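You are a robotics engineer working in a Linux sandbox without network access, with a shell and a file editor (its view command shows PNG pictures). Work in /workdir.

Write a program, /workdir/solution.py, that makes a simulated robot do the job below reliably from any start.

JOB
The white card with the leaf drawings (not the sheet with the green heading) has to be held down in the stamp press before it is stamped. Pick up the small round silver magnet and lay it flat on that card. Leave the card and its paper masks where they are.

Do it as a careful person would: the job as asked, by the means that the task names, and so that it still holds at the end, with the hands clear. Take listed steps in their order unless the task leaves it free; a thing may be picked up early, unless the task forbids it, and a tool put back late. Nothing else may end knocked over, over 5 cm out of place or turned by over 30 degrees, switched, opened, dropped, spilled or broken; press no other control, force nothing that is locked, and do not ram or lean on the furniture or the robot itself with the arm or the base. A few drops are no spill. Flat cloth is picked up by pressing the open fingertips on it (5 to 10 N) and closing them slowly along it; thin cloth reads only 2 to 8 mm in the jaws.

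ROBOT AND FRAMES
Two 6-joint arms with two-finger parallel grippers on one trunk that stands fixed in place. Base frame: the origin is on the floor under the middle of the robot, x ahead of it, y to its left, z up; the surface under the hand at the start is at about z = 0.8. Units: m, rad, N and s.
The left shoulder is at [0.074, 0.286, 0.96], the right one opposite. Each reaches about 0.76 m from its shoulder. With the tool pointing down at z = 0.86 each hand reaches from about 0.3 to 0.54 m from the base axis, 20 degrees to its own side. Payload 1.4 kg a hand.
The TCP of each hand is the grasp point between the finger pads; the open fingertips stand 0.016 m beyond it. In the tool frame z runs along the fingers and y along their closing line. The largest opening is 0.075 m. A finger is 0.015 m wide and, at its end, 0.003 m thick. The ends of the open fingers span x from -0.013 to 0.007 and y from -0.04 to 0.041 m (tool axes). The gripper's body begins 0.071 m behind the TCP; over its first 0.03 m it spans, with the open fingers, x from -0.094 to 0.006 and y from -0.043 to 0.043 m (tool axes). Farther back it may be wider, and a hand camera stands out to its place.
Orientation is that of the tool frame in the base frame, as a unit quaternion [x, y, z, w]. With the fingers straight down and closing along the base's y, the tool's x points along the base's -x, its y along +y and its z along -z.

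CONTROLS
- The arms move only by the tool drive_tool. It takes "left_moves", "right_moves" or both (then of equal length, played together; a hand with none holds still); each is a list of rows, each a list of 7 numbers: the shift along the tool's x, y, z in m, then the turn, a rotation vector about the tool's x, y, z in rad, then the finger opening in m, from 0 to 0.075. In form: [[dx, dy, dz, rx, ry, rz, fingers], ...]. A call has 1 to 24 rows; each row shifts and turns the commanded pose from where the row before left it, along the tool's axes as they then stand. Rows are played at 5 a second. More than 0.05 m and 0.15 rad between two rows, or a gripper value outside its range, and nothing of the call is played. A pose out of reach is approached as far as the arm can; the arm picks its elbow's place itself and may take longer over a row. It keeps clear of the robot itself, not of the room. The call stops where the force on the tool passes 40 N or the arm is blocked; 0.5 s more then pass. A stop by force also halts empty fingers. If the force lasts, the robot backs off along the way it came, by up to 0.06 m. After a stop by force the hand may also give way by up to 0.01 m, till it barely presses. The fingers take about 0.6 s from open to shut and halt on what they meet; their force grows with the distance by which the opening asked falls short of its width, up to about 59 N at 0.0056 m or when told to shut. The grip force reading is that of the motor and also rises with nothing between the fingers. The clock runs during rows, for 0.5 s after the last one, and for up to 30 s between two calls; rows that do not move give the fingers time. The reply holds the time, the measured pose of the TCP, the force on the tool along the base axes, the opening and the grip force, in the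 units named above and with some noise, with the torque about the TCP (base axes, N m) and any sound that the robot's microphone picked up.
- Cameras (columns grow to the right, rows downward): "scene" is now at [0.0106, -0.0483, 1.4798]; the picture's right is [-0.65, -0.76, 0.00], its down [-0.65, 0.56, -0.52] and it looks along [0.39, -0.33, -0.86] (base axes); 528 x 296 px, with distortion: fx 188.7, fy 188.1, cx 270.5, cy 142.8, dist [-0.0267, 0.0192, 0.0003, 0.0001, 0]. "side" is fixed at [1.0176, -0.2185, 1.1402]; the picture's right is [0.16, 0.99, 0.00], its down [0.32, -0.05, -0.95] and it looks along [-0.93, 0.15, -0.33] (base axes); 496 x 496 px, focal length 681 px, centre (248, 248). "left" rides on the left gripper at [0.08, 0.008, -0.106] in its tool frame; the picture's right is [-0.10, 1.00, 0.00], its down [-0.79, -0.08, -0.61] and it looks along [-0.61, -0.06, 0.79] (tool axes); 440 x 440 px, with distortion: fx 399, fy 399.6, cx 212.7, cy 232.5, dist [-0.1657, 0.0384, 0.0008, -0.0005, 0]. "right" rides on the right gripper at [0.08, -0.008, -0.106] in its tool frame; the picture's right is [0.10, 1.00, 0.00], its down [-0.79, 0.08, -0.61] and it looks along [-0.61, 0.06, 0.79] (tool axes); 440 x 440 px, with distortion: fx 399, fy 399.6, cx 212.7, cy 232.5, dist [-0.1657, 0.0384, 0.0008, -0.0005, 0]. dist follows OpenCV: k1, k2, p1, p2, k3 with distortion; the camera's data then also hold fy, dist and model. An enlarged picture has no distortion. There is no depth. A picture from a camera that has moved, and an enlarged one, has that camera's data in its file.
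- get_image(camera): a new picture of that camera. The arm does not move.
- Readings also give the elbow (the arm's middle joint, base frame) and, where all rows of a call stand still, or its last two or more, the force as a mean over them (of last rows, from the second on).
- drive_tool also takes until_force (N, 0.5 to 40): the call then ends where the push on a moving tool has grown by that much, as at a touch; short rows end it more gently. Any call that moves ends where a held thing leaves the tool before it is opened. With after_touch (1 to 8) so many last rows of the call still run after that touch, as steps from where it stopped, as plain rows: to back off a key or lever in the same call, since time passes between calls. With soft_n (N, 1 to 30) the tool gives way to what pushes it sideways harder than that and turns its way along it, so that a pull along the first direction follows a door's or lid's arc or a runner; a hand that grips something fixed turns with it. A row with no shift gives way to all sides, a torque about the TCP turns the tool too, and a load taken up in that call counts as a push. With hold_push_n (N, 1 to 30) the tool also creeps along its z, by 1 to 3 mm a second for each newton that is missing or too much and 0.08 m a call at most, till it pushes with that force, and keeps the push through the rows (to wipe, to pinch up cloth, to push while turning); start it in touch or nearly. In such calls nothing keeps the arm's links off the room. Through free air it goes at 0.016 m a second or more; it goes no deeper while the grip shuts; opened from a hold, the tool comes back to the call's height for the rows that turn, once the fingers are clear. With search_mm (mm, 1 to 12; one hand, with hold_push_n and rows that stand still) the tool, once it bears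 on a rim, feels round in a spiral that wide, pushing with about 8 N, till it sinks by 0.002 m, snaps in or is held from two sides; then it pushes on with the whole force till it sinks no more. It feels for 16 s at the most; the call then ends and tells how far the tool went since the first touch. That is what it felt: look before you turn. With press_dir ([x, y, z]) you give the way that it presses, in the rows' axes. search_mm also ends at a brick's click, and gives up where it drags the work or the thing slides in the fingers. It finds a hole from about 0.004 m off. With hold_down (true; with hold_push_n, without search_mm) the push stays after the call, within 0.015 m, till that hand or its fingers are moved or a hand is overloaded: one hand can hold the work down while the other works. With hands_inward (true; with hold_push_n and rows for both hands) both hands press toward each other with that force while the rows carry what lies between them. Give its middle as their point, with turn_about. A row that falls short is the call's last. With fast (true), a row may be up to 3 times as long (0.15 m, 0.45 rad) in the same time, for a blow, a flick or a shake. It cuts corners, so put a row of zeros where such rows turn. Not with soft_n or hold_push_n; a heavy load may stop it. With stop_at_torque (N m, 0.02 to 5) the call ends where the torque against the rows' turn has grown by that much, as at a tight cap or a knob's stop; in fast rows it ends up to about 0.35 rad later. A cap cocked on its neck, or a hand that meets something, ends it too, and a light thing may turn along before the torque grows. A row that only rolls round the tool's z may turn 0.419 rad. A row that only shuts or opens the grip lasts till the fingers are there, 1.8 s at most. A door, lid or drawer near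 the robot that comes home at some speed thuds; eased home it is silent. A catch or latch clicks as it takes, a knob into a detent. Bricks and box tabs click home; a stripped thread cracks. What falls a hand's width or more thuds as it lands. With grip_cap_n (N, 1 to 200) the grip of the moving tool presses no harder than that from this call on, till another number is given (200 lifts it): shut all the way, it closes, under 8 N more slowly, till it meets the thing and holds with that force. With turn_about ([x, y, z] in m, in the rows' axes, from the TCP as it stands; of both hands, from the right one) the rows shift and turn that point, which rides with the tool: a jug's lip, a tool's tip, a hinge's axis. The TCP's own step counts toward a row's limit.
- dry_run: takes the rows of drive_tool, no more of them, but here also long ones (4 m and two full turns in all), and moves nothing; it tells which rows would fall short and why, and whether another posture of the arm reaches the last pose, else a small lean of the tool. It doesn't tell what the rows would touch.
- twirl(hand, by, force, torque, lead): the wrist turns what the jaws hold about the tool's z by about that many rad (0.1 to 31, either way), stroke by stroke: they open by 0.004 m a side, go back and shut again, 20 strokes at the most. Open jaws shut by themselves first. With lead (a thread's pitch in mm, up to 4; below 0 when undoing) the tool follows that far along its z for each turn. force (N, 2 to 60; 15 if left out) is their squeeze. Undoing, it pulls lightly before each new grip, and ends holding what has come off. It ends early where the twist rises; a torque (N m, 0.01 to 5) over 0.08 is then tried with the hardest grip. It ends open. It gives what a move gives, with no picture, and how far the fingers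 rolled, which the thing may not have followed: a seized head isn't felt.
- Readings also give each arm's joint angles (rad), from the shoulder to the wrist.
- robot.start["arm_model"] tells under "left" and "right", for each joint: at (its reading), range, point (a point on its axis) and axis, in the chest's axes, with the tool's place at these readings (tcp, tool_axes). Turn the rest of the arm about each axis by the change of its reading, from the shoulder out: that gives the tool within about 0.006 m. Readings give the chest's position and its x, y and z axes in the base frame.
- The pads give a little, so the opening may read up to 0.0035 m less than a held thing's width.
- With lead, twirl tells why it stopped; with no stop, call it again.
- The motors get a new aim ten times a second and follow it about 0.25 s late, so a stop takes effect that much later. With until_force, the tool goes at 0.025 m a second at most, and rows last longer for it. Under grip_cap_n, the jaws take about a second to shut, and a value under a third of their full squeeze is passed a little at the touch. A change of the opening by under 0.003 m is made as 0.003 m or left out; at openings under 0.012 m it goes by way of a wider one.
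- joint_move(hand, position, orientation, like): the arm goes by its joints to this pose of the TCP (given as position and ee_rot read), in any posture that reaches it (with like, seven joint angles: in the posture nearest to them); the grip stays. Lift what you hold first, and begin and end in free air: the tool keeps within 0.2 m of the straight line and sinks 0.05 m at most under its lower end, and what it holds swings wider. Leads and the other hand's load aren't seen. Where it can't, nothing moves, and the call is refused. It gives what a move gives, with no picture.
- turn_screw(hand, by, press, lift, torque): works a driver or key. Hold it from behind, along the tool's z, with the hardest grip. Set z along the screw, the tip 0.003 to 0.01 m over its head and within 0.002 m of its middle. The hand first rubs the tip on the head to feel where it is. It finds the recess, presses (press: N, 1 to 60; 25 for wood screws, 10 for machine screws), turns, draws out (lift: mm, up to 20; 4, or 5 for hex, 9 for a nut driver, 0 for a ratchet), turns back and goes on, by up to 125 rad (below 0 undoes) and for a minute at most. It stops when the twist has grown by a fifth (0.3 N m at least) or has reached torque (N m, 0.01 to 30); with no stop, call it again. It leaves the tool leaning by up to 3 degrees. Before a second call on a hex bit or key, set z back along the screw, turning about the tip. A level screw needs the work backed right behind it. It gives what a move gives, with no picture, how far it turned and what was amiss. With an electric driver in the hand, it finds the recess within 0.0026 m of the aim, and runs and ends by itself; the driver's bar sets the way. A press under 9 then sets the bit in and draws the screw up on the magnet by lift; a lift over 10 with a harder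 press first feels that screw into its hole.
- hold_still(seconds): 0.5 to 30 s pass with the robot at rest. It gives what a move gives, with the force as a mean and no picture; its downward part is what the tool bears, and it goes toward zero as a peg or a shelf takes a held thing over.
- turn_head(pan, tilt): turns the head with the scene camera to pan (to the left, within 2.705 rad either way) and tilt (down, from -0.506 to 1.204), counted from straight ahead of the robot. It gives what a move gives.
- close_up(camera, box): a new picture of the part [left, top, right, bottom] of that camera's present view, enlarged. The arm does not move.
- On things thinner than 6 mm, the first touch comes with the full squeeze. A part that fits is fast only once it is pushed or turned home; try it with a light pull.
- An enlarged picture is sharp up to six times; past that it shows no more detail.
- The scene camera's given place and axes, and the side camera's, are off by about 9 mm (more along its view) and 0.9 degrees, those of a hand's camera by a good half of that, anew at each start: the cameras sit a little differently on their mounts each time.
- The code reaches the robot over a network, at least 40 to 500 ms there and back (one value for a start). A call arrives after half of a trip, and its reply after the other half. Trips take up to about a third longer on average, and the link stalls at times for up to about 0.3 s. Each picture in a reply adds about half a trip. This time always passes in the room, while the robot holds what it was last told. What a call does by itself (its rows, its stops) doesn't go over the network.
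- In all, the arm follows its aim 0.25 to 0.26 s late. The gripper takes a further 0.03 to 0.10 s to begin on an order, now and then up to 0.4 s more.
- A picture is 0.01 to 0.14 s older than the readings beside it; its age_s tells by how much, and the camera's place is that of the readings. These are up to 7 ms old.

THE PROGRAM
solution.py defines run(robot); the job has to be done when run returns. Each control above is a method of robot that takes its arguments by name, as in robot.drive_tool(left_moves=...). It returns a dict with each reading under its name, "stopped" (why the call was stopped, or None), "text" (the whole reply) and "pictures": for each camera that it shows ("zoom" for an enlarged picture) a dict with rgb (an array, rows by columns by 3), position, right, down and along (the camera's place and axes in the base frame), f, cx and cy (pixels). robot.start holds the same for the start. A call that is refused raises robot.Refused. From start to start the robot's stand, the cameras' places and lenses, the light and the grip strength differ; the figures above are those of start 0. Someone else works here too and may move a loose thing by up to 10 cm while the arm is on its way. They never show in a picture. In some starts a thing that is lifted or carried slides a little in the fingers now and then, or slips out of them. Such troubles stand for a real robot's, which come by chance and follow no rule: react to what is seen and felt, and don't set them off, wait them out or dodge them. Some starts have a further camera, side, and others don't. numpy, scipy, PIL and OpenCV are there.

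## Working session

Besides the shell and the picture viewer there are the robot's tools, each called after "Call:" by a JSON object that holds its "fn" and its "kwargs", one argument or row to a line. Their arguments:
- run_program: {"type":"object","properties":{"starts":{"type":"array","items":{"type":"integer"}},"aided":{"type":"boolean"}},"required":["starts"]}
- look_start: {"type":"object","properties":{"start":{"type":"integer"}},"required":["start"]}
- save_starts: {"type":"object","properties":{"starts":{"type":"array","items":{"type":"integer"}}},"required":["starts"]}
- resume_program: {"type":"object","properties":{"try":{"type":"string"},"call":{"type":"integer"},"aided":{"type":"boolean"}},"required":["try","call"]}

Start 0 reads:
t: 0.0
left_position: [0.27, 0.0425, 0.971]
left_ee_rot: [0.002, 1.0, 0.0, 0.003]
left_wrist_force: [-1.3, -0.1, 0.0]
left_torque: [0.0, -0.04, 0.0]
left_finger_gap: 0.075
left_grasp_force: 0.1
left_joint angles: [0.794, 0.34, 0.0, 1.457, 1.337, 1.576, 0.791]
left_elbow: [0.1361, 0.223, 1.2092]
right_position: [0.3071, -0.2458, 1.0175]
right_ee_rot: [0.0, 1.0, 0.004, -0.002]
right_wrist_force: [-0.2, -1.1, -0.4]
right_torque: [-0.01, -0.02, 0.0]
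right_finger_gap: 0.075
right_grasp_force: 0.0
right_joint angles: [0.182, 0.103, 0.0, 1.569, 1.473, 1.564, 0.182]
right_elbow: [0.1059, -0.2908, 1.223]
chest position: [-0.0001, 0.0, 0.9598]
chest axes: [[1.0, -0.0002, 0.0], [0.0002, 1.0, 0.0], [0.0, 0.0, 1.0]]
head pan, tilt: [-0.705, 1.03]
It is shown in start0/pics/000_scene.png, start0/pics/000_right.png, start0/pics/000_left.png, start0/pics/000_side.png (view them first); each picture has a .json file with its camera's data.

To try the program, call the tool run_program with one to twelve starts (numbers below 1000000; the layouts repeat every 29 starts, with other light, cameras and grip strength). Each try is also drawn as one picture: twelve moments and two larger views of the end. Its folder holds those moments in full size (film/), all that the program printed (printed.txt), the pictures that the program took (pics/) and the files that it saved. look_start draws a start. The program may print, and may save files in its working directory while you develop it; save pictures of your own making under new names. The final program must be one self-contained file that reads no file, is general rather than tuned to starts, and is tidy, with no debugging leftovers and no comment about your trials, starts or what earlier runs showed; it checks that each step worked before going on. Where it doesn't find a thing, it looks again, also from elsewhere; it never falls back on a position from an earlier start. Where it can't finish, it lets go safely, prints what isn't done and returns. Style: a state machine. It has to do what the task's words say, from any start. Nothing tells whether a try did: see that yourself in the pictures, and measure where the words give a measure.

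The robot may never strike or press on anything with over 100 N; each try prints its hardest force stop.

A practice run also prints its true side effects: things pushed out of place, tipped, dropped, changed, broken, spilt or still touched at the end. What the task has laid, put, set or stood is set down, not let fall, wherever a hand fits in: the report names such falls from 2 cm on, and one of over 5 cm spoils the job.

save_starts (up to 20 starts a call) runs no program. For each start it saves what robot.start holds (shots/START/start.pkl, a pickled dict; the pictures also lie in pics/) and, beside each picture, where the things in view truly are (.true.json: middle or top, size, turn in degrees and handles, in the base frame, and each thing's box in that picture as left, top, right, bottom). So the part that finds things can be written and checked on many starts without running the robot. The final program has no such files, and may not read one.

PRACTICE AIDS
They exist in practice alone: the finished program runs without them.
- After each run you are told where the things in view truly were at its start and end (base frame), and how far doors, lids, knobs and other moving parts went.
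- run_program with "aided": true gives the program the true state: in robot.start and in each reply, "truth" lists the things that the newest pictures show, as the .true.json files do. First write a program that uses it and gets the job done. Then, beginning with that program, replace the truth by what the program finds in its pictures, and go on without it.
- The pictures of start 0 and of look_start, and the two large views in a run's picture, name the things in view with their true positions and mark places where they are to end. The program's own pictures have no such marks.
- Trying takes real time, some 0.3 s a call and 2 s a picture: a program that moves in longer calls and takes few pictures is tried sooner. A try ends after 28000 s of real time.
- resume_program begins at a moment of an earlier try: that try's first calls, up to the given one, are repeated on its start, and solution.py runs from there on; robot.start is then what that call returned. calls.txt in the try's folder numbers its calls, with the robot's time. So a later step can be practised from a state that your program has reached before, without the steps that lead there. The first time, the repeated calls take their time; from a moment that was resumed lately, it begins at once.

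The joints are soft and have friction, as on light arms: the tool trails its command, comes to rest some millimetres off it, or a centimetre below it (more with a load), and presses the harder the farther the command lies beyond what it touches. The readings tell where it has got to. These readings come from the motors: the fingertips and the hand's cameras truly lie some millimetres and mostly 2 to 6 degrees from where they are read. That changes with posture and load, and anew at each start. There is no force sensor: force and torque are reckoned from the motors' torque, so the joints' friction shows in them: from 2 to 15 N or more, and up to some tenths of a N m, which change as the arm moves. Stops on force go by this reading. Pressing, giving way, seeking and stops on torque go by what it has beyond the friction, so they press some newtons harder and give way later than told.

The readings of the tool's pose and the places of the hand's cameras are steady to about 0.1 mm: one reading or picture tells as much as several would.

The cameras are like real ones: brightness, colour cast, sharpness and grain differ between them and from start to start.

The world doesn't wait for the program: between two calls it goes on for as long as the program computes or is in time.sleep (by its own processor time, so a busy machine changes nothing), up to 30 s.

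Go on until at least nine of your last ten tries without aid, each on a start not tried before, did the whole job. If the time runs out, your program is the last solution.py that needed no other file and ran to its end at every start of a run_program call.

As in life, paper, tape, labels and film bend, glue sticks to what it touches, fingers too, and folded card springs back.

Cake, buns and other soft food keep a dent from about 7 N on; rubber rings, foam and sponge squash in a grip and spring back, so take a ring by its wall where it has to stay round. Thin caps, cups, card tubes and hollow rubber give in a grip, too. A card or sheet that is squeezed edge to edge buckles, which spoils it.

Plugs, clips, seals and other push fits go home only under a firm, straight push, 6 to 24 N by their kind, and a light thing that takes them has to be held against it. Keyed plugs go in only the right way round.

```bash
cd /workdir; ls -laR . | head -50; for f in start0/pics/*.json; do echo $f; cat $f; echo; done; nproc; free -g; python3 -c "import cv2,scipy,numpy;print(cv2.__version__,scipy.__version__,numpy.__version__)"; pip list 2>/dev/null
```

```text
.:
total 16
drwxr-xr-x  4 agent agent 4096 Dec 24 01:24 .
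drwxr-xr-x 22 root  root  4096 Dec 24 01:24 ..
drwxr-xr-x  2 agent agent 4096 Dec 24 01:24 pics
drwxr-xr-x  3 agent agent 4096 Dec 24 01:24 start0

./pics:
total 8
drwxr-xr-x 2 agent agent 4096 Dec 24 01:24 .
drwxr-xr-x 4 agent agent 4096 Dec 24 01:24 ..

./start0:
total 12
drwxr-xr-x 3 agent agent 4096 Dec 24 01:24 .
drwxr-xr-x 4 agent agent 4096 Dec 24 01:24 ..
drwxr-xr-x 2 agent agent 4096 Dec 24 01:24 pics

./start0/pics:
total 1144
drwxr-xr-x 2 agent agent   4096 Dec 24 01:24 .
drwxr-xr-x 3 agent agent   4096 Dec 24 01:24 ..
-rw-r--r-- 1 agent agent    273 Jan  1  1970 000_left.json
-rw-r--r-- 1 agent agent 275412 Jan  1  1970 000_left.png
-rw-r--r-- 1 agent agent    274 Jan  1  1970 000_right.json
-rw-r--r-- 1 agent agent 281995 Jan  1  1970 000_right.png
-rw-r--r-- 1 agent agent    278 Jan  1  1970 000_scene.json
-rw-r--r-- 1 agent agent 237829 Jan  1  1970 000_scene.png
-rw-r--r-- 1 agent agent    198 Jan  1  1970 000_side.json
-rw-r--r-- 1 agent agent 343274 Jan  1  1970 000_side.png
start0/pics/000_left.json
{"position": [0.1901, 0.05, 1.0769], "right": [0.1, 0.9949, 0.0018], "down": [0.7824, -0.0798, 0.6177], "along": [0.6148, -0.0604, -0.7865], "f": 399.0, "cx": 212.7, "cy": 232.5, "fy": 399.6, "dist": [-0.1657, 0.0384, 0.0008, -0.0005, 0], "model": "radial", "age_s": 0.046}
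start0/pics/000_right.json
{"position": [0.228, -0.2534, 1.1249], "right": [-0.099, 0.995, 0.0082], "down": [0.7899, 0.0735, 0.6089], "along": [0.6053, 0.0667, -0.7932], "f": 399.0, "cx": 212.7, "cy": 232.5, "fy": 399.6, "dist": [-0.1657, 0.0384, 0.0008, -0.0005, 0], "model": "radial", "age_s": 0.02}
start0/pics/000_scene.json
{"position": [0.0106, -0.0483, 1.4798], "right": [-0.6482, -0.7615, 0.0], "down": [-0.6525, 0.5554, -0.5156], "along": [0.3926, -0.3342, -0.8569], "f": 188.7, "cx": 270.5, "cy": 142.8, "fy": 188.1, "dist": [-0.0267, 0.0192, 0.0003, 0.0001, 0], "model": "radial", "age_s": 0.029}
start0/pics/000_side.json
{"position": [1.0176, -0.2185, 1.1402], "right": [0.1562, 0.9877, 0.0], "down": [0.3217, -0.0509, -0.9455], "along": [-0.9339, 0.1476, -0.3257], "f": 681.4, "cx": 248.0, "cy": 248.0, "age_s": 0.071}
2
               total        used        free      shared  buff/cache   available
Mem:               3           0           3           0           0           3
Swap:              0           0           0
4.12.0 1.16.1 2.3.5
```

View /workdir/start0/pics/000_scene.png

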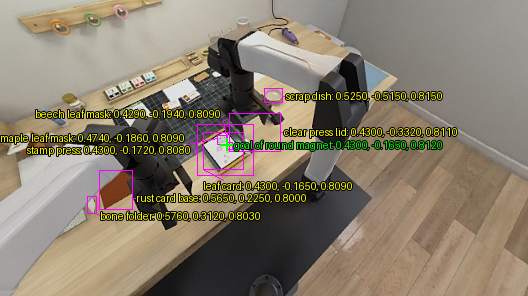

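View /workdir/start0/pics/000_right.png

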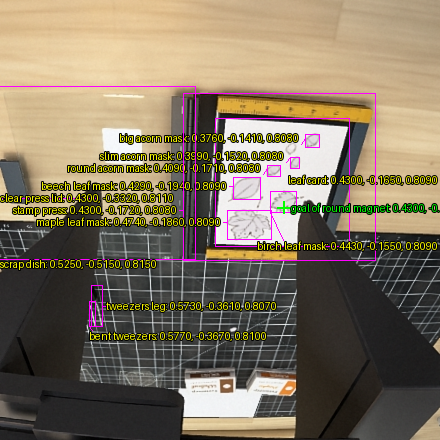

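View /workdir/start0/pics/000_left.png

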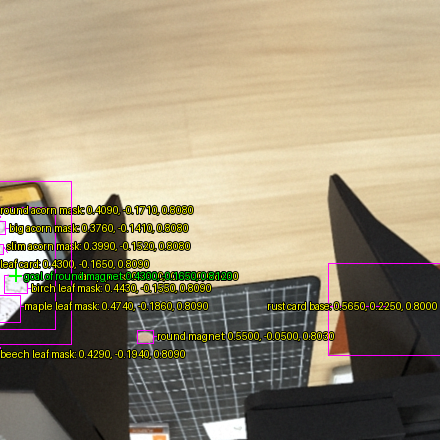

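View /workdir/start0/pics/000_side.png

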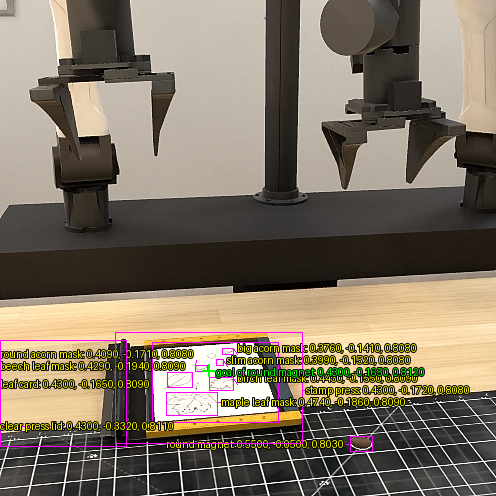

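Call:
{"fn": "save_starts", "kwargs": {
  "starts": [0,1,2,3,4,5,6,7,8,9,10,11,12,13,14,15,16,17,18,19]
}}

```text
shots/0: start.pkl, pics/000_scene.true.json, pics/000_right.true.json, pics/000_left.true.json, pics/000_side.true.json
shots/1: start.pkl, pics/000_scene.true.json, pics/000_right.true.json, pics/000_left.true.json, pics/000_side.true.json
shots/2: start.pkl, pics/000_scene.true.json, pics/000_right.true.json, pics/000_left.true.json, pics/000_side.true.json
shots/3: start.pkl, pics/000_scene.true.json, pics/000_right.true.json, pics/000_left.true.json, pics/000_side.true.json
shots/4: start.pkl, pics/000_scene.true.json, pics/000_right.true.json, pics/000_left.true.json, pics/000_side.true.json
shots/5: start.pkl, pics/000_scene.true.json, pics/000_right.true.json, pics/000_left.true.json, pics/000_side.true.json
shots/6: start.pkl, pics/000_scene.true.json, pics/000_right.true.json, pics/000_left.true.json, pics/000_side.true.json
shots/7: start.pkl, pics/000_scene.true.json, pics/000_right.true.json, pics/000_left.true.json, pics/000_side.true.json
shots/8: start.pkl, pics/000_scene.true.json, pics/000_right.true.json, pics/000_left.true.json, pics/000_side.true.json
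shots/9: start.pkl, pics/000_scene.true.json, pics/000_right.true.json, pics/000_left.true.json, pics/000_side.true.json
shots/10: start.pkl, pics/000_scene.true.json, pics/000_right.true.json, pics/000_left.true.json, pics/000_side.true.json
shots/11: start.pkl, pics/000_scene.true.json, pics/000_right.true.json, pics/000_left.true.json, pics/000_side.true.json
shots/12: start.pkl, pics/000_scene.true.json, pics/000_right.true.json, pics/000_left.true.json, pics/000_side.true.json
shots/13: start.pkl, pics/000_scene.true.json, pics/000_right.true.json, pics/000_left.true.json, pics/000_side.true.json
shots/14: start.pkl, pics/000_scene.true.json, pics/000_right.true.json, pics/000_left.true.json, pics/000_side.true.json
shots/15: start.pkl, pics/000_scene.true.json, pics/000_right.true.json, pics/000_left.true.json, pics/000_side.true.json
shots/16: start.pkl, pics/000_scene.true.json, pics/000_right.true.json, pics/000_left.true.json, pics/000_side.true.json
shots/17: start.pkl, pics/000_scene.true.json, pics/000_right.true.json, pics/000_left.true.json, pics/000_side.true.json
shots/18: start.pkl, pics/000_scene.true.json, pics/000_right.true.json, pics/000_left.true.json, pics/000_side.true.json
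shots/19: start.pkl, pics/000_scene.true.json, pics/000_right.true.json, pics/000_left.true.json, pics/000_side.true.json
```

```bash
cd /workdir; ls shots/0 shots/0/pics; cat shots/0/pics/000_scene.true.json; echo; cat shots/0/pics/000_left.true.json; python3 -c "
import pickle
d=pickle.load(open('shots/0/start.pkl','rb'))
for k,v in d.items():
    if k=='pictures':
        for c,p in v.items(): print(c,{a:(b if a!='rgb' else b.shape) for a,b in p.items()})
    else: print(k,repr(v))
"
```

```text
shots/0:
pics
start.pkl

shots/0/pics:
000_left.json
000_left.png
000_left.true.json
000_right.json
000_right.png
000_right.true.json
000_scene.json
000_scene.png
000_scene.true.json
000_side.json
000_side.png
000_side.true.json
{"time_s": 0.0, "things": [{"name": "round magnet", "centre": [0.55, -0.05, 0.803], "size": [0.019, 0.019, 0.002], "yaw": -90.0, "tilt": 0, "foot_top_z": [0.802, 0.804]}, {"name": "leaf card", "centre": [0.43, -0.165, 0.809], "size": [0.108, 0.14, 0.0], "yaw": -90.0, "tilt": 1, "foot_top_z": [0.807, 0.81], "box": [203, 132, 243, 169]}, {"name": "big acorn mask", "centre": [0.376, -0.141, 0.808], "size": [0.011, 0.013, 0.0], "yaw": -90.0, "tilt": 1, "foot_top_z": [0.808, 0.808]}, {"name": "round acorn mask", "centre": [0.409, -0.171, 0.808], "size": [0.011, 0.011, 0.0], "yaw": -90.0, "tilt": 1, "foot_top_z": [0.808, 0.809]}, {"name": "slim acorn mask", "centre": [0.399, -0.152, 0.808], "size": [0.007, 0.012, 0.0], "yaw": -90.0, "tilt": 1, "foot_top_z": [0.808, 0.808]}, {"name": "beech leaf mask", "centre": [0.429, -0.194, 0.809], "size": [0.024, 0.025, 0.0], "yaw": -90.0, "tilt": 1, "foot_top_z": [0.809, 0.809], "box": [227, 142, 232, 149]}, {"name": "clear press lid", "centre": [0.43, -0.332, 0.811], "handles": [[0.43, -0.417, 0.809]], "moves": "turns",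 "axis": [1.0, 0.0, 0.01], "pivot": [0.43, -0.249, 0.812], "now": 180.6, "shut_open": [0.0, 180.0], "box": [229, 113, 280, 151]}, {"name": "stamp press", "centre": [0.43, -0.172, 0.808], "size": [0.159, 0.178, 0.014], "yaw": -90.0, "tilt": 1, "foot_top_z": [0.8, 0.817], "box": [197, 124, 253, 175]}, {"name": "birch leaf mask", "centre": [0.443, -0.155, 0.809], "size": [0.024, 0.024, 0.0], "yaw": -90.0, "tilt": 1, "foot_top_z": [0.809, 0.809]}, {"name": "maple leaf mask", "centre": [0.474, -0.186, 0.809], "size": [0.045, 0.038, 0.0], "yaw": -90.0, "tilt": 1, "foot_top_z": [0.809, 0.81], "box": [217, 135, 227, 144]}, {"name": "bent tweezers", "centre": [0.577, -0.367, 0.81], "size": [0.124, 0.008, 0.015], "yaw": 7.0, "tilt": 1, "foot_top_z": [0.801, 0.819]}, {"name": "tweezers leg", "centre": [0.573, -0.361, 0.807], "moves": "turns", "axis": [0.02, 0.0, -1.0], "pivot": [0.525, -0.371, 0.806], "now": -0.0, "shut_open": [0.0, 4.0]}, {"name": "rust card base", "centre": [0.565, 0.225, 0.8], "size": [0.114, 0.146, 0.001], "yaw": -93.0, "tilt": 0, "foot_top_z": [0.8, 0.801], "box": [99, 170, 132, 209]}, {"name": "scrap dish", "centre": [0.525, -0.515, 0.815], "size": [0.09, 0.088, 0.031], "yaw": -90.0, "tilt": 0, "foot_top_z": [0.8, 0.831], "box": [264, 88, 282, 102]}, {"name": "bone folder", "centre": [0.576, 0.312, 0.803], "size": [0.148, 0.022, 0.006], "yaw": -2.0, "tilt": 0, "foot_top_z": [0.8, 0.806], "box": [87, 196, 96, 213]}]}
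{"time_s": 0.0, "things": [{"name": "round magnet", "centre": [0.55, -0.05, 0.803], "size": [0.019, 0.019, 0.002], "yaw": -90.0, "tilt": 0, "foot_top_z": [0.802, 0.804], "box": [137, 330, 153, 343]}, {"name": "leaf card", "centre": [0.43, -0.165, 0.809], "size": [0.108, 0.14, 0.0], "yaw": -90.0, "tilt": 1, "foot_top_z": [0.807, 0.81], "box": [-34, 207, 55, 329]}, {"name": "big acorn mask", "centre": [0.376, -0.141, 0.808], "size": [0.011, 0.013, 0.0], "yaw": -90.0, "tilt": 1, "foot_top_z": [0.808, 0.808], "box": [-8, 221, 5, 234]}, {"name": "round acorn mask", "centre": [0.409, -0.171, 0.808], "size": [0.011, 0.011, 0.0], "yaw": -90.0, "tilt": 1, "foot_top_z": [0.808, 0.809], "box": [-22, 254, -11, 264]}, {"name": "slim acorn mask", "centre": [0.399, -0.152, 0.808], "size": [0.007, 0.012, 0.0], "yaw": -90.0, "tilt": 1, "foot_top_z": [0.808, 0.808], "box": [-5, 244, 3, 254]}, {"name": "beech leaf mask", "centre": [0.429, -0.194, 0.809], "size": [0.024, 0.025, 0.0], "yaw": -90.0, "tilt": 1, "foot_top_z": [0.809, 0.809], "box": [-34, 267, -16, 288]}, {"name": "clear press lid", "centre": [0.43, -0.332, 0.811], "handles": [[0.43, -0.417, 0.809]], "moves": "turns", "axis": [1.0, 0.0, 0.01], "pivot": [0.43, -0.249, 0.812], "now": 180.6, "shut_open": [0.0, 180.0]}, {"name": "stamp press", "centre": [0.43, -0.172, 0.808], "size": [0.159, 0.178, 0.014], "yaw": -90.0, "tilt": 1, "foot_top_z": [0.8, 0.817], "box": [-33, 181, 71, 344]}, {"name": "birch leaf mask", "centre": [0.443, -0.155, 0.809], "size": [0.024, 0.024, 0.0], "yaw": -90.0, "tilt": 1, "foot_top_z": [0.809, 0.809], "box": [4, 275, 27, 293]}, {"name": "maple leaf mask", "centre": [0.474, -0.186, 0.809], "size": [0.045, 0.038, 0.0], "yaw": -90.0, "tilt": 1, "foot_top_z": [0.809, 0.81], "box": [-20, 295, 20, 322]}, {"name":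 "bent tweezers", "centre": [0.577, -0.367, 0.81], "size": [0.124, 0.008, 0.015], "yaw": 7.0, "tilt": 1, "foot_top_z": [0.801, 0.819]}, {"name": "tweezers leg", "centre": [0.573, -0.361, 0.807], "moves": "turns", "axis": [0.02, 0.0, -1.0], "pivot": [0.525, -0.371, 0.806], "now": -0.0, "shut_open": [0.0, 4.0]}, {"name": "rust card base", "centre": [0.565, 0.225, 0.8], "size": [0.114, 0.146, 0.001], "yaw": -93.0, "tilt": 0, "foot_top_z": [0.8, 0.801], "box": [328, 263, 451, 355]}, {"name": "scrap dish", "centre": [0.525, -0.515, 0.815], "size": [0.09, 0.088, 0.031], "yaw": -90.0, "tilt": 0, "foot_top_z": [0.8, 0.831]}, {"name": "bone folder", "centre": [0.576, 0.312, 0.803], "size": [0.148, 0.022, 0.006], "yaw": -2.0, "tilt": 0, "foot_top_z": [0.8, 0.806]}]}stopped None
text 't: 0.0\nleft_position: [0.27, 0.0425, 0.971]\nleft_ee_rot: [0.002, 1.0, 0.0, 0.003]\nleft_wrist_force: [-1.3, -0.1, 0.0]\nleft_torque: [0.0, -0.04, 0.0]\nleft_finger_gap: 0.075\nleft_grasp_force: 0.1\nleft_joint angles: [0.794, 0.34, 0.0, 1.457, 1.337, 1.576, 0.791]\nleft_elbow: [0.1361, 0.223, 1.2092]\nright_position: [0.3071, -0.2458, 1.0175]\nright_ee_rot: [0.0, 1.0, 0.004, -0.002]\nright_wrist_force: [-0.2, -1.1, -0.4]\nright_torque: [-0.01, -0.02, 0.0]\nright_finger_gap: 0.075\nright_grasp_force: 0.0\nright_joint angles: [0.182, 0.103, 0.0, 1.569, 1.473, 1.564, 0.182]\nright_elbow: [0.1059, -0.2908, 1.223]\nchest position: [-0.0001, 0.0, 0.9598]\nchest axes: [[1.0, -0.0002, 0.0], [0.0002, 1.0, 0.0], [0.0, 0.0, 1.0]]\nhead pan, tilt: [-0.705, 1.03]'
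t 0.0
left_position [0.27, 0.0425, 0.971]
left_ee_rot [0.002, 1.0, 0.0, 0.003]
left_wrist_force [-1.3, -0.1, 0.0]
left_torque [0.0, -0.04, 0.0]
left_finger_gap 0.075
left_grasp_force 0.1
left_joint angles [0.794, 0.34, 0.0, 1.457, 1.337, 1.576, 0.791]
left_elbow [0.1361, 0.223, 1.2092]
right_position [0.3071, -0.2458, 1.0175]
right_ee_rot [0.0, 1.0, 0.004, -0.002]
right_wrist_force [-0.2, -1.1, -0.4]
right_torque [-0.01, -0.02, 0.0]
right_finger_gap 0.075
right_grasp_force 0.0
right_joint angles [0.182, 0.103, 0.0, 1.569, 1.473, 1.564, 0.182]
right_elbow [0.1059, -0.2908, 1.223]
chest position [-0.0001, 0.0, 0.9598]
chest axes [[1.0, -0.0002, 0.0], [0.0002, 1.0, 0.0], [0.0, 0.0, 1.0]]
head pan, tilt [-0.705, 1.03]
scene {'position': array([ 0.0106, -0.0483,  1.4798]), 'right': array([-0.6482, -0.7615,  0.    ]), 'down': array([-0.6525,  0.5554, -0.5156]), 'along': array([ 0.3926, -0.3342, -0.8569]), 'f': 188.7, 'cx': 270.5, 'cy': 142.8, 'fy': 188.1, 'dist': array([-0.0267,  0.0192,  0.0003,  0.0001,  0.    ]), 'model': 'radial', 'age_s': 0.029, 'rgb': (296, 528, 3)}
right {'position': array([ 0.228 , -0.2534,  1.1249]), 'right': array([-0.099 ,  0.995 ,  0.0082]), 'down': array([0.7899, 0.0735, 0.6089]), 'along': array([ 0.6053,  0.0667, -0.7932]), 'f': 399.0, 'cx': 212.7, 'cy': 232.5, 'fy': 399.6, 'dist': array([-0.1657,  0.0384,  0.0008, -0.0005,  0.    ]), 'model': 'radial', 'age_s': 0.02, 'rgb': (440, 440, 3)}
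left {'position': array([0.1901, 0.05  , 1.0769]), 'right': array([0.1   , 0.9949, 0.0018]), 'down': array([ 0.7824, -0.0798,  0.6177]), 'along': array([ 0.6148, -0.0604, -0.7865]), 'f': 399.0, 'cx': 212.7, 'cy': 232.5, 'fy': 399.6, 'dist': array([-0.1657,  0.0384,  0.0008, -0.0005,  0.    ]), 'model': 'radial', 'age_s': 0.046, 'rgb': (440, 440, 3)}
side {'position': array([ 1.0176, -0.2185,  1.1402]), 'right': array([0.1562, 0.9877, 0.    ]), 'down': array([ 0.3217, -0.0509, -0.9455]), 'along': array([-0.9339,  0.1476, -0.3257]), 'f': 681.4, 'cx': 248.0, 'cy': 248.0, 'age_s': 0.071, 'rgb': (496, 496, 3)}
arm_model {'left': {'at': [0.79482, 0.34121, 0.0, 1.45752, 1.33727, 1.57586, 0.79098], 'range': [[-2.58309, 3.01942], [-1.53589, 2.05949], [0.0, 0.0], [0.03491, 3.05433], [-1.53589, 1.53589], [0.03491, 3.10669], [-2.05949, 2.05949]], 'point': [[0.06, 0.3, -0.0409], [0.074, 0.2857, 0.0], [0.074, 0.2857, 0.0], [0.1359, 0.2227, 0.2488], [0.3125, 0.0427, 0.2519], [0.3405, 0.0142, 0.1781], [0.3131, 0.0424, 0.1426]], 'axis': [[0.0, 0.0, -1.0], [0.7137, 0.7004, 0.0], [0.0, 0.0, 0.0], [0.7137, 0.7004, 0.0], [0.7137, 0.7004, 0.0], [0.7004, -0.7137, 0.0055], [-0.0075, 0.0004, 1.0]], 'slides': [False, False, False, False, False, False, False], 'tcp': [0.2701, 0.0425, 0.0112], 'tool_axes': [[-1.0, 0.0038, -0.0075], [0.0038, 1.0, -0.0004], [0.0075, -0.0004, -1.0]]}, 'right': {'at': [0.18099, 0.10315, 0.0, 1.56905, 1.47271, 1.56347, 0.18099], 'range': [[-2.58309, 3.01942], [-1.53589, 2.05949], [0.0, 0.0], [0.03491, 3.05433], [-1.53589, 1.53589], [0.03491, 3.10669], [-2.05949, 2.05949]], 'point': [[0.06, -0.3, -0.0409], [0.0797, -0.2964, 0.0], [0.0797, -0.2964, 0.0], [0.1064, -0.2915, 0.2626], [0.3522, -0.2465, 0.2975], [0.3908, -0.2395, 0.2233], [0.3518, -0.2463, 0.1882]], 'axis': [[0.0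, 0.0, 1.0], [-0.18, 0.9837, 0.0], [0.0, 0.0, 0.0], [-0.18, 0.9837, 0.0], [-0.18, 0.9837, 0.0], [-0.9837, -0.18, 0.0034], [-0.0047, 0.0065, -1.0]], 'slides': [False, False, False, False, False, False, False], 'tcp': [0.3071, -0.2455, 0.0574], 'tool_axes': [[-1.0, 0.0, 0.0047], [0.0, 1.0, 0.0065], [-0.0047, 0.0065, -1.0]]}}
```

```bash
cd /workdir; cat > summ.py <<'E'
import pickle,json,glob,sys
import numpy as np
for s in sorted(int(p.split('/')[1]) for p in glob.glob('shots/*')):
    d=pickle.load(open(f'shots/{s}/start.pkl','rb'))
    T={t['name']:t for t in json.load(open(f'shots/{s}/pics/000_scene.true.json'))['things']}
    m=T['round magnet'];c=T['leaf card'];p=T['stamp press']
    print(s,list(d['pictures']),'mag',m['centre'],m['size'],'card',c['centre'],c['size'],c['yaw'],'press',p['centre'],p['yaw'],'L',d['left_position'],'R',d['right_position'],d['head pan, tilt'],d['chest position'],len(T))
E
python3 summ.py
python3 -c "
from PIL import Image
for cam,w,h,n in [('scene',528,296,3),('side',496,496,4),('left',440,440,4),('right',440,440,4)]:
    im=Image.new('RGB',(w*n,h*(12//n)))
    for i in range(12):
        im.paste(Image.open(f'shots/{i}/pics/000_{cam}.png'),((i%n)*w,(i//n)*h))
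    im.save(f'/tmp/{cam}.png')
"
```

```text
0 ['scene', 'right', 'left', 'side'] mag [0.55, -0.05, 0.803] [0.019, 0.019, 0.002] card [0.43, -0.165, 0.809] [0.108, 0.14, 0.0] -90.0 press [0.43, -0.172, 0.808] -90.0 L [0.27, 0.0425, 0.971] R [0.3071, -0.2458, 1.0175] [-0.705, 1.03] [-0.0001, 0.0, 0.9598] 15
1 ['scene', 'right', 'left', 'side'] mag [0.55, 0.1, 0.803] [0.019, 0.019, 0.002] card [0.43, -0.015, 0.809] [0.108, 0.14, 0.0] -90.0 press [0.43, -0.022, 0.808] -90.0 L [0.2818, 0.1778, 1.0124] R [0.3053, -0.1319, 0.9996] [-0.339, 0.843] [0.0001, -0.0002, 0.9601] 14
2 ['scene', 'right', 'left', 'side'] mag [0.55, 0.05, 0.803] [0.019, 0.019, 0.002] card [0.43, -0.065, 0.809] [0.108, 0.14, 0.0] -90.0 press [0.43, -0.072, 0.808] -90.0 L [0.2975, 0.1545, 0.9706] R [0.2986, -0.1466, 1.0286] [0.211, 1.122] [0.0, 0.0, 0.96] 13
3 ['scene', 'right', 'left', 'side'] mag [0.55, -0.05, 0.803] [0.019, 0.019, 0.002] card [0.43, -0.165, 0.809] [0.108, 0.14, 0.0] -90.0 press [0.43, -0.172, 0.808] -90.0 L [0.2648, 0.0619, 0.9715] R [0.3221, -0.2269, 1.0126] [-0.157, 0.965] [-0.0001, 0.0, 0.96] 15
4 ['scene', 'right', 'left', 'side'] mag [0.55, 0.1, 0.803] [0.019, 0.019, 0.002] card [0.43, -0.015, 0.809] [0.108, 0.14, 0.0] -90.0 press [0.43, -0.022, 0.808] -90.0 L [0.2791, 0.1819, 1.0287] R [0.3173, -0.1011, 0.9715] [0.14, 0.897] [-0.0001, -0.0, 0.9599] 16
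5 ['scene', 'right', 'left', 'side'] mag [0.55, 0.05, 0.803] [0.019, 0.019, 0.002] card [0.43, -0.065, 0.809] [0.108, 0.14, 0.0] -90.0 press [0.43, -0.072, 0.808] -90.0 L [0.2993, 0.1481, 0.9708] R [0.3467, -0.1878, 0.971] [0.304, 0.894] [-0.0002, -0.0002, 0.9597] 16
6 ['scene', 'right', 'left', 'side'] mag [0.55, -0.05, 0.803] [0.019, 0.019, 0.002] card [0.43, -0.165, 0.809] [0.108, 0.14, 0.0] -90.0 press [0.43, -0.172, 0.808] -90.0 L [0.2724, 0.0271, 0.9718] R [0.3029, -0.2525, 0.9707] [-0.586, 0.951] [0.0001, -0.0001, 0.96] 13
7 ['scene', 'right', 'left', 'side'] mag [0.55, 0.1, 0.803] [0.019, 0.019, 0.002] card [0.43, -0.015, 0.809] [0.108, 0.14, 0.0] -90.0 press [0.43, -0.022, 0.808] -90.0 L [0.3046, 0.1403, 0.9713] R [0.2543, -0.1, 1.0283] [-0.162, 1.194] [0.0, -0.0001, 0.96] 14
8 ['scene', 'right', 'left', 'side'] mag [0.55, 0.05, 0.803] [0.019, 0.019, 0.002] card [0.43, -0.065, 0.809] [0.108, 0.14, 0.0] -90.0 press [0.43, -0.072, 0.808] -90.0 L [0.2998, 0.149, 1.0016] R [0.3458, -0.1879, 0.9705] [-0.037, 1.03] [-0.0, -0.0001, 0.9599] 16
9 ['scene', 'right', 'left', 'side'] mag [0.55, 0.1, 0.803] [0.019, 0.019, 0.002] card [0.43, -0.015, 0.809] [0.108, 0.14, 0.0] -90.0 press [0.43, -0.022, 0.808] -90.0 L [0.3657, 0.2104, 0.9712] R [0.3094, -0.1214, 0.9711] [-0.08, 0.939] [0.0, -0.0001, 0.96] 16
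10 ['scene', 'right', 'left', 'side'] mag [0.55, 0.05, 0.803] [0.019, 0.019, 0.002] card [0.43, -0.065, 0.809] [0.108, 0.14, 0.0] -90.0 press [0.43, -0.072, 0.808] -90.0 L [0.31, 0.1242, 0.9707] R [0.3052, -0.1317, 0.9706] [0.042, 1.063] [-0.0001, -0.0, 0.96] 15
11 ['scene', 'right', 'left', 'side'] mag [0.55, 0.1, 0.803] [0.019, 0.019, 0.002] card [0.43, -0.015, 0.809] [0.108, 0.14, 0.0] -90.0 press [0.43, -0.022, 0.808] -90.0 L [0.3354, 0.2045, 0.9699] R [0.2654, -0.0693, 0.9713] [0.236, 1.164] [0.0001, -0.0001, 0.9598] 16
12 ['scene', 'right', 'left', 'side'] mag [0.55, 0.05, 0.803] [0.019, 0.019, 0.002] card [0.43, -0.065, 0.809] [0.108, 0.14, 0.0] -90.0 press [0.43, -0.072, 0.808] -90.0 L [0.3041, 0.1308, 0.996] R [0.3082, -0.1288, 0.9709] [-0.346, 1.086] [-0.0001, 0.0, 0.9601] 16
13 ['scene', 'right', 'left', 'side'] mag [0.55, 0.05, 0.803] [0.019, 0.019, 0.002] card [0.43, -0.065, 0.809] [0.108, 0.14, 0.0] -90.0 press [0.43, -0.072, 0.808] -90.0 L [0.3088, 0.1233, 1.0061] R [0.3093, -0.1204, 0.9705] [-0.003, 1.164] [-0.0, -0.0001, 0.9599] 16
14 ['scene', 'right', 'left', 'side'] mag [0.55, 0.05, 0.803] [0.019, 0.019, 0.002] card [0.43, -0.065, 0.809] [0.108, 0.14, 0.0] -90.0 press [0.43, -0.072, 0.808] -90.0 L [0.3016, 0.1404, 0.9708] R [0.29, -0.165, 1.0022] [-0.262, 1.016] [0.0, -0.0001, 0.9602] 16
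15 ['scene', 'right', 'left', 'side'] mag [0.55, 0.05, 0.803] [0.019, 0.019, 0.002] card [0.43, -0.065, 0.809] [0.108, 0.14, 0.0] -90.0 press [0.43, -0.072, 0.808] -90.0 L [0.2511, 0.1043, 1.0214] R [0.3142, -0.109, 0.971] [-0.379, 1.038] [0.0001, -0.0001, 0.9601] 16
16 ['scene', 'right', 'left', 'side'] mag [0.55, 0.05, 0.803] [0.019, 0.019, 0.002] card [0.43, -0.065, 0.809] [0.108, 0.14, 0.0] -90.0 press [0.43, -0.072, 0.808] -90.0 L [0.2603, 0.0842, 1.0238] R [0.3057, -0.1317, 0.9707] [-0.021, 1.199] [0.0002, 0.0, 0.96] 16
17 ['scene', 'right', 'left', 'side'] mag [0.55, 0.05, 0.803] [0.019, 0.019, 0.002] card [0.43, -0.065, 0.809] [0.108, 0.14, 0.0] -90.0 press [0.43, -0.072, 0.808] -90.0 L [0.3127, 0.1142, 0.9717] R [0.3164, -0.1083, 0.9716] [-0.171, 1.157] [0.0, 0.0, 0.96] 16
18 ['scene', 'right', 'left', 'side'] mag [0.55, 0.05, 0.803] [0.019, 0.019, 0.002] card [0.43, -0.065, 0.809] [0.108, 0.14, 0.0] -90.0 press [0.43, -0.072, 0.808] -90.0 L [0.2537, 0.1038, 1.0166] R [0.2902, -0.1629, 1.0233] [0.019, 0.969] [0.0, -0.0001, 0.9597] 14
19 ['scene', 'right', 'left', 'side'] mag [0.55, 0.05, 0.803] [0.019, 0.019, 0.002] card [0.43, -0.065, 0.809] [0.108, 0.14, 0.0] -90.0 press [0.43, -0.072, 0.808] -90.0 L [0.3179, 0.1038, 0.9707] R [0.2968, -0.154, 0.9707] [-0.581, 0.983] [0.0, -0.0001, 0.9599] 15
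```

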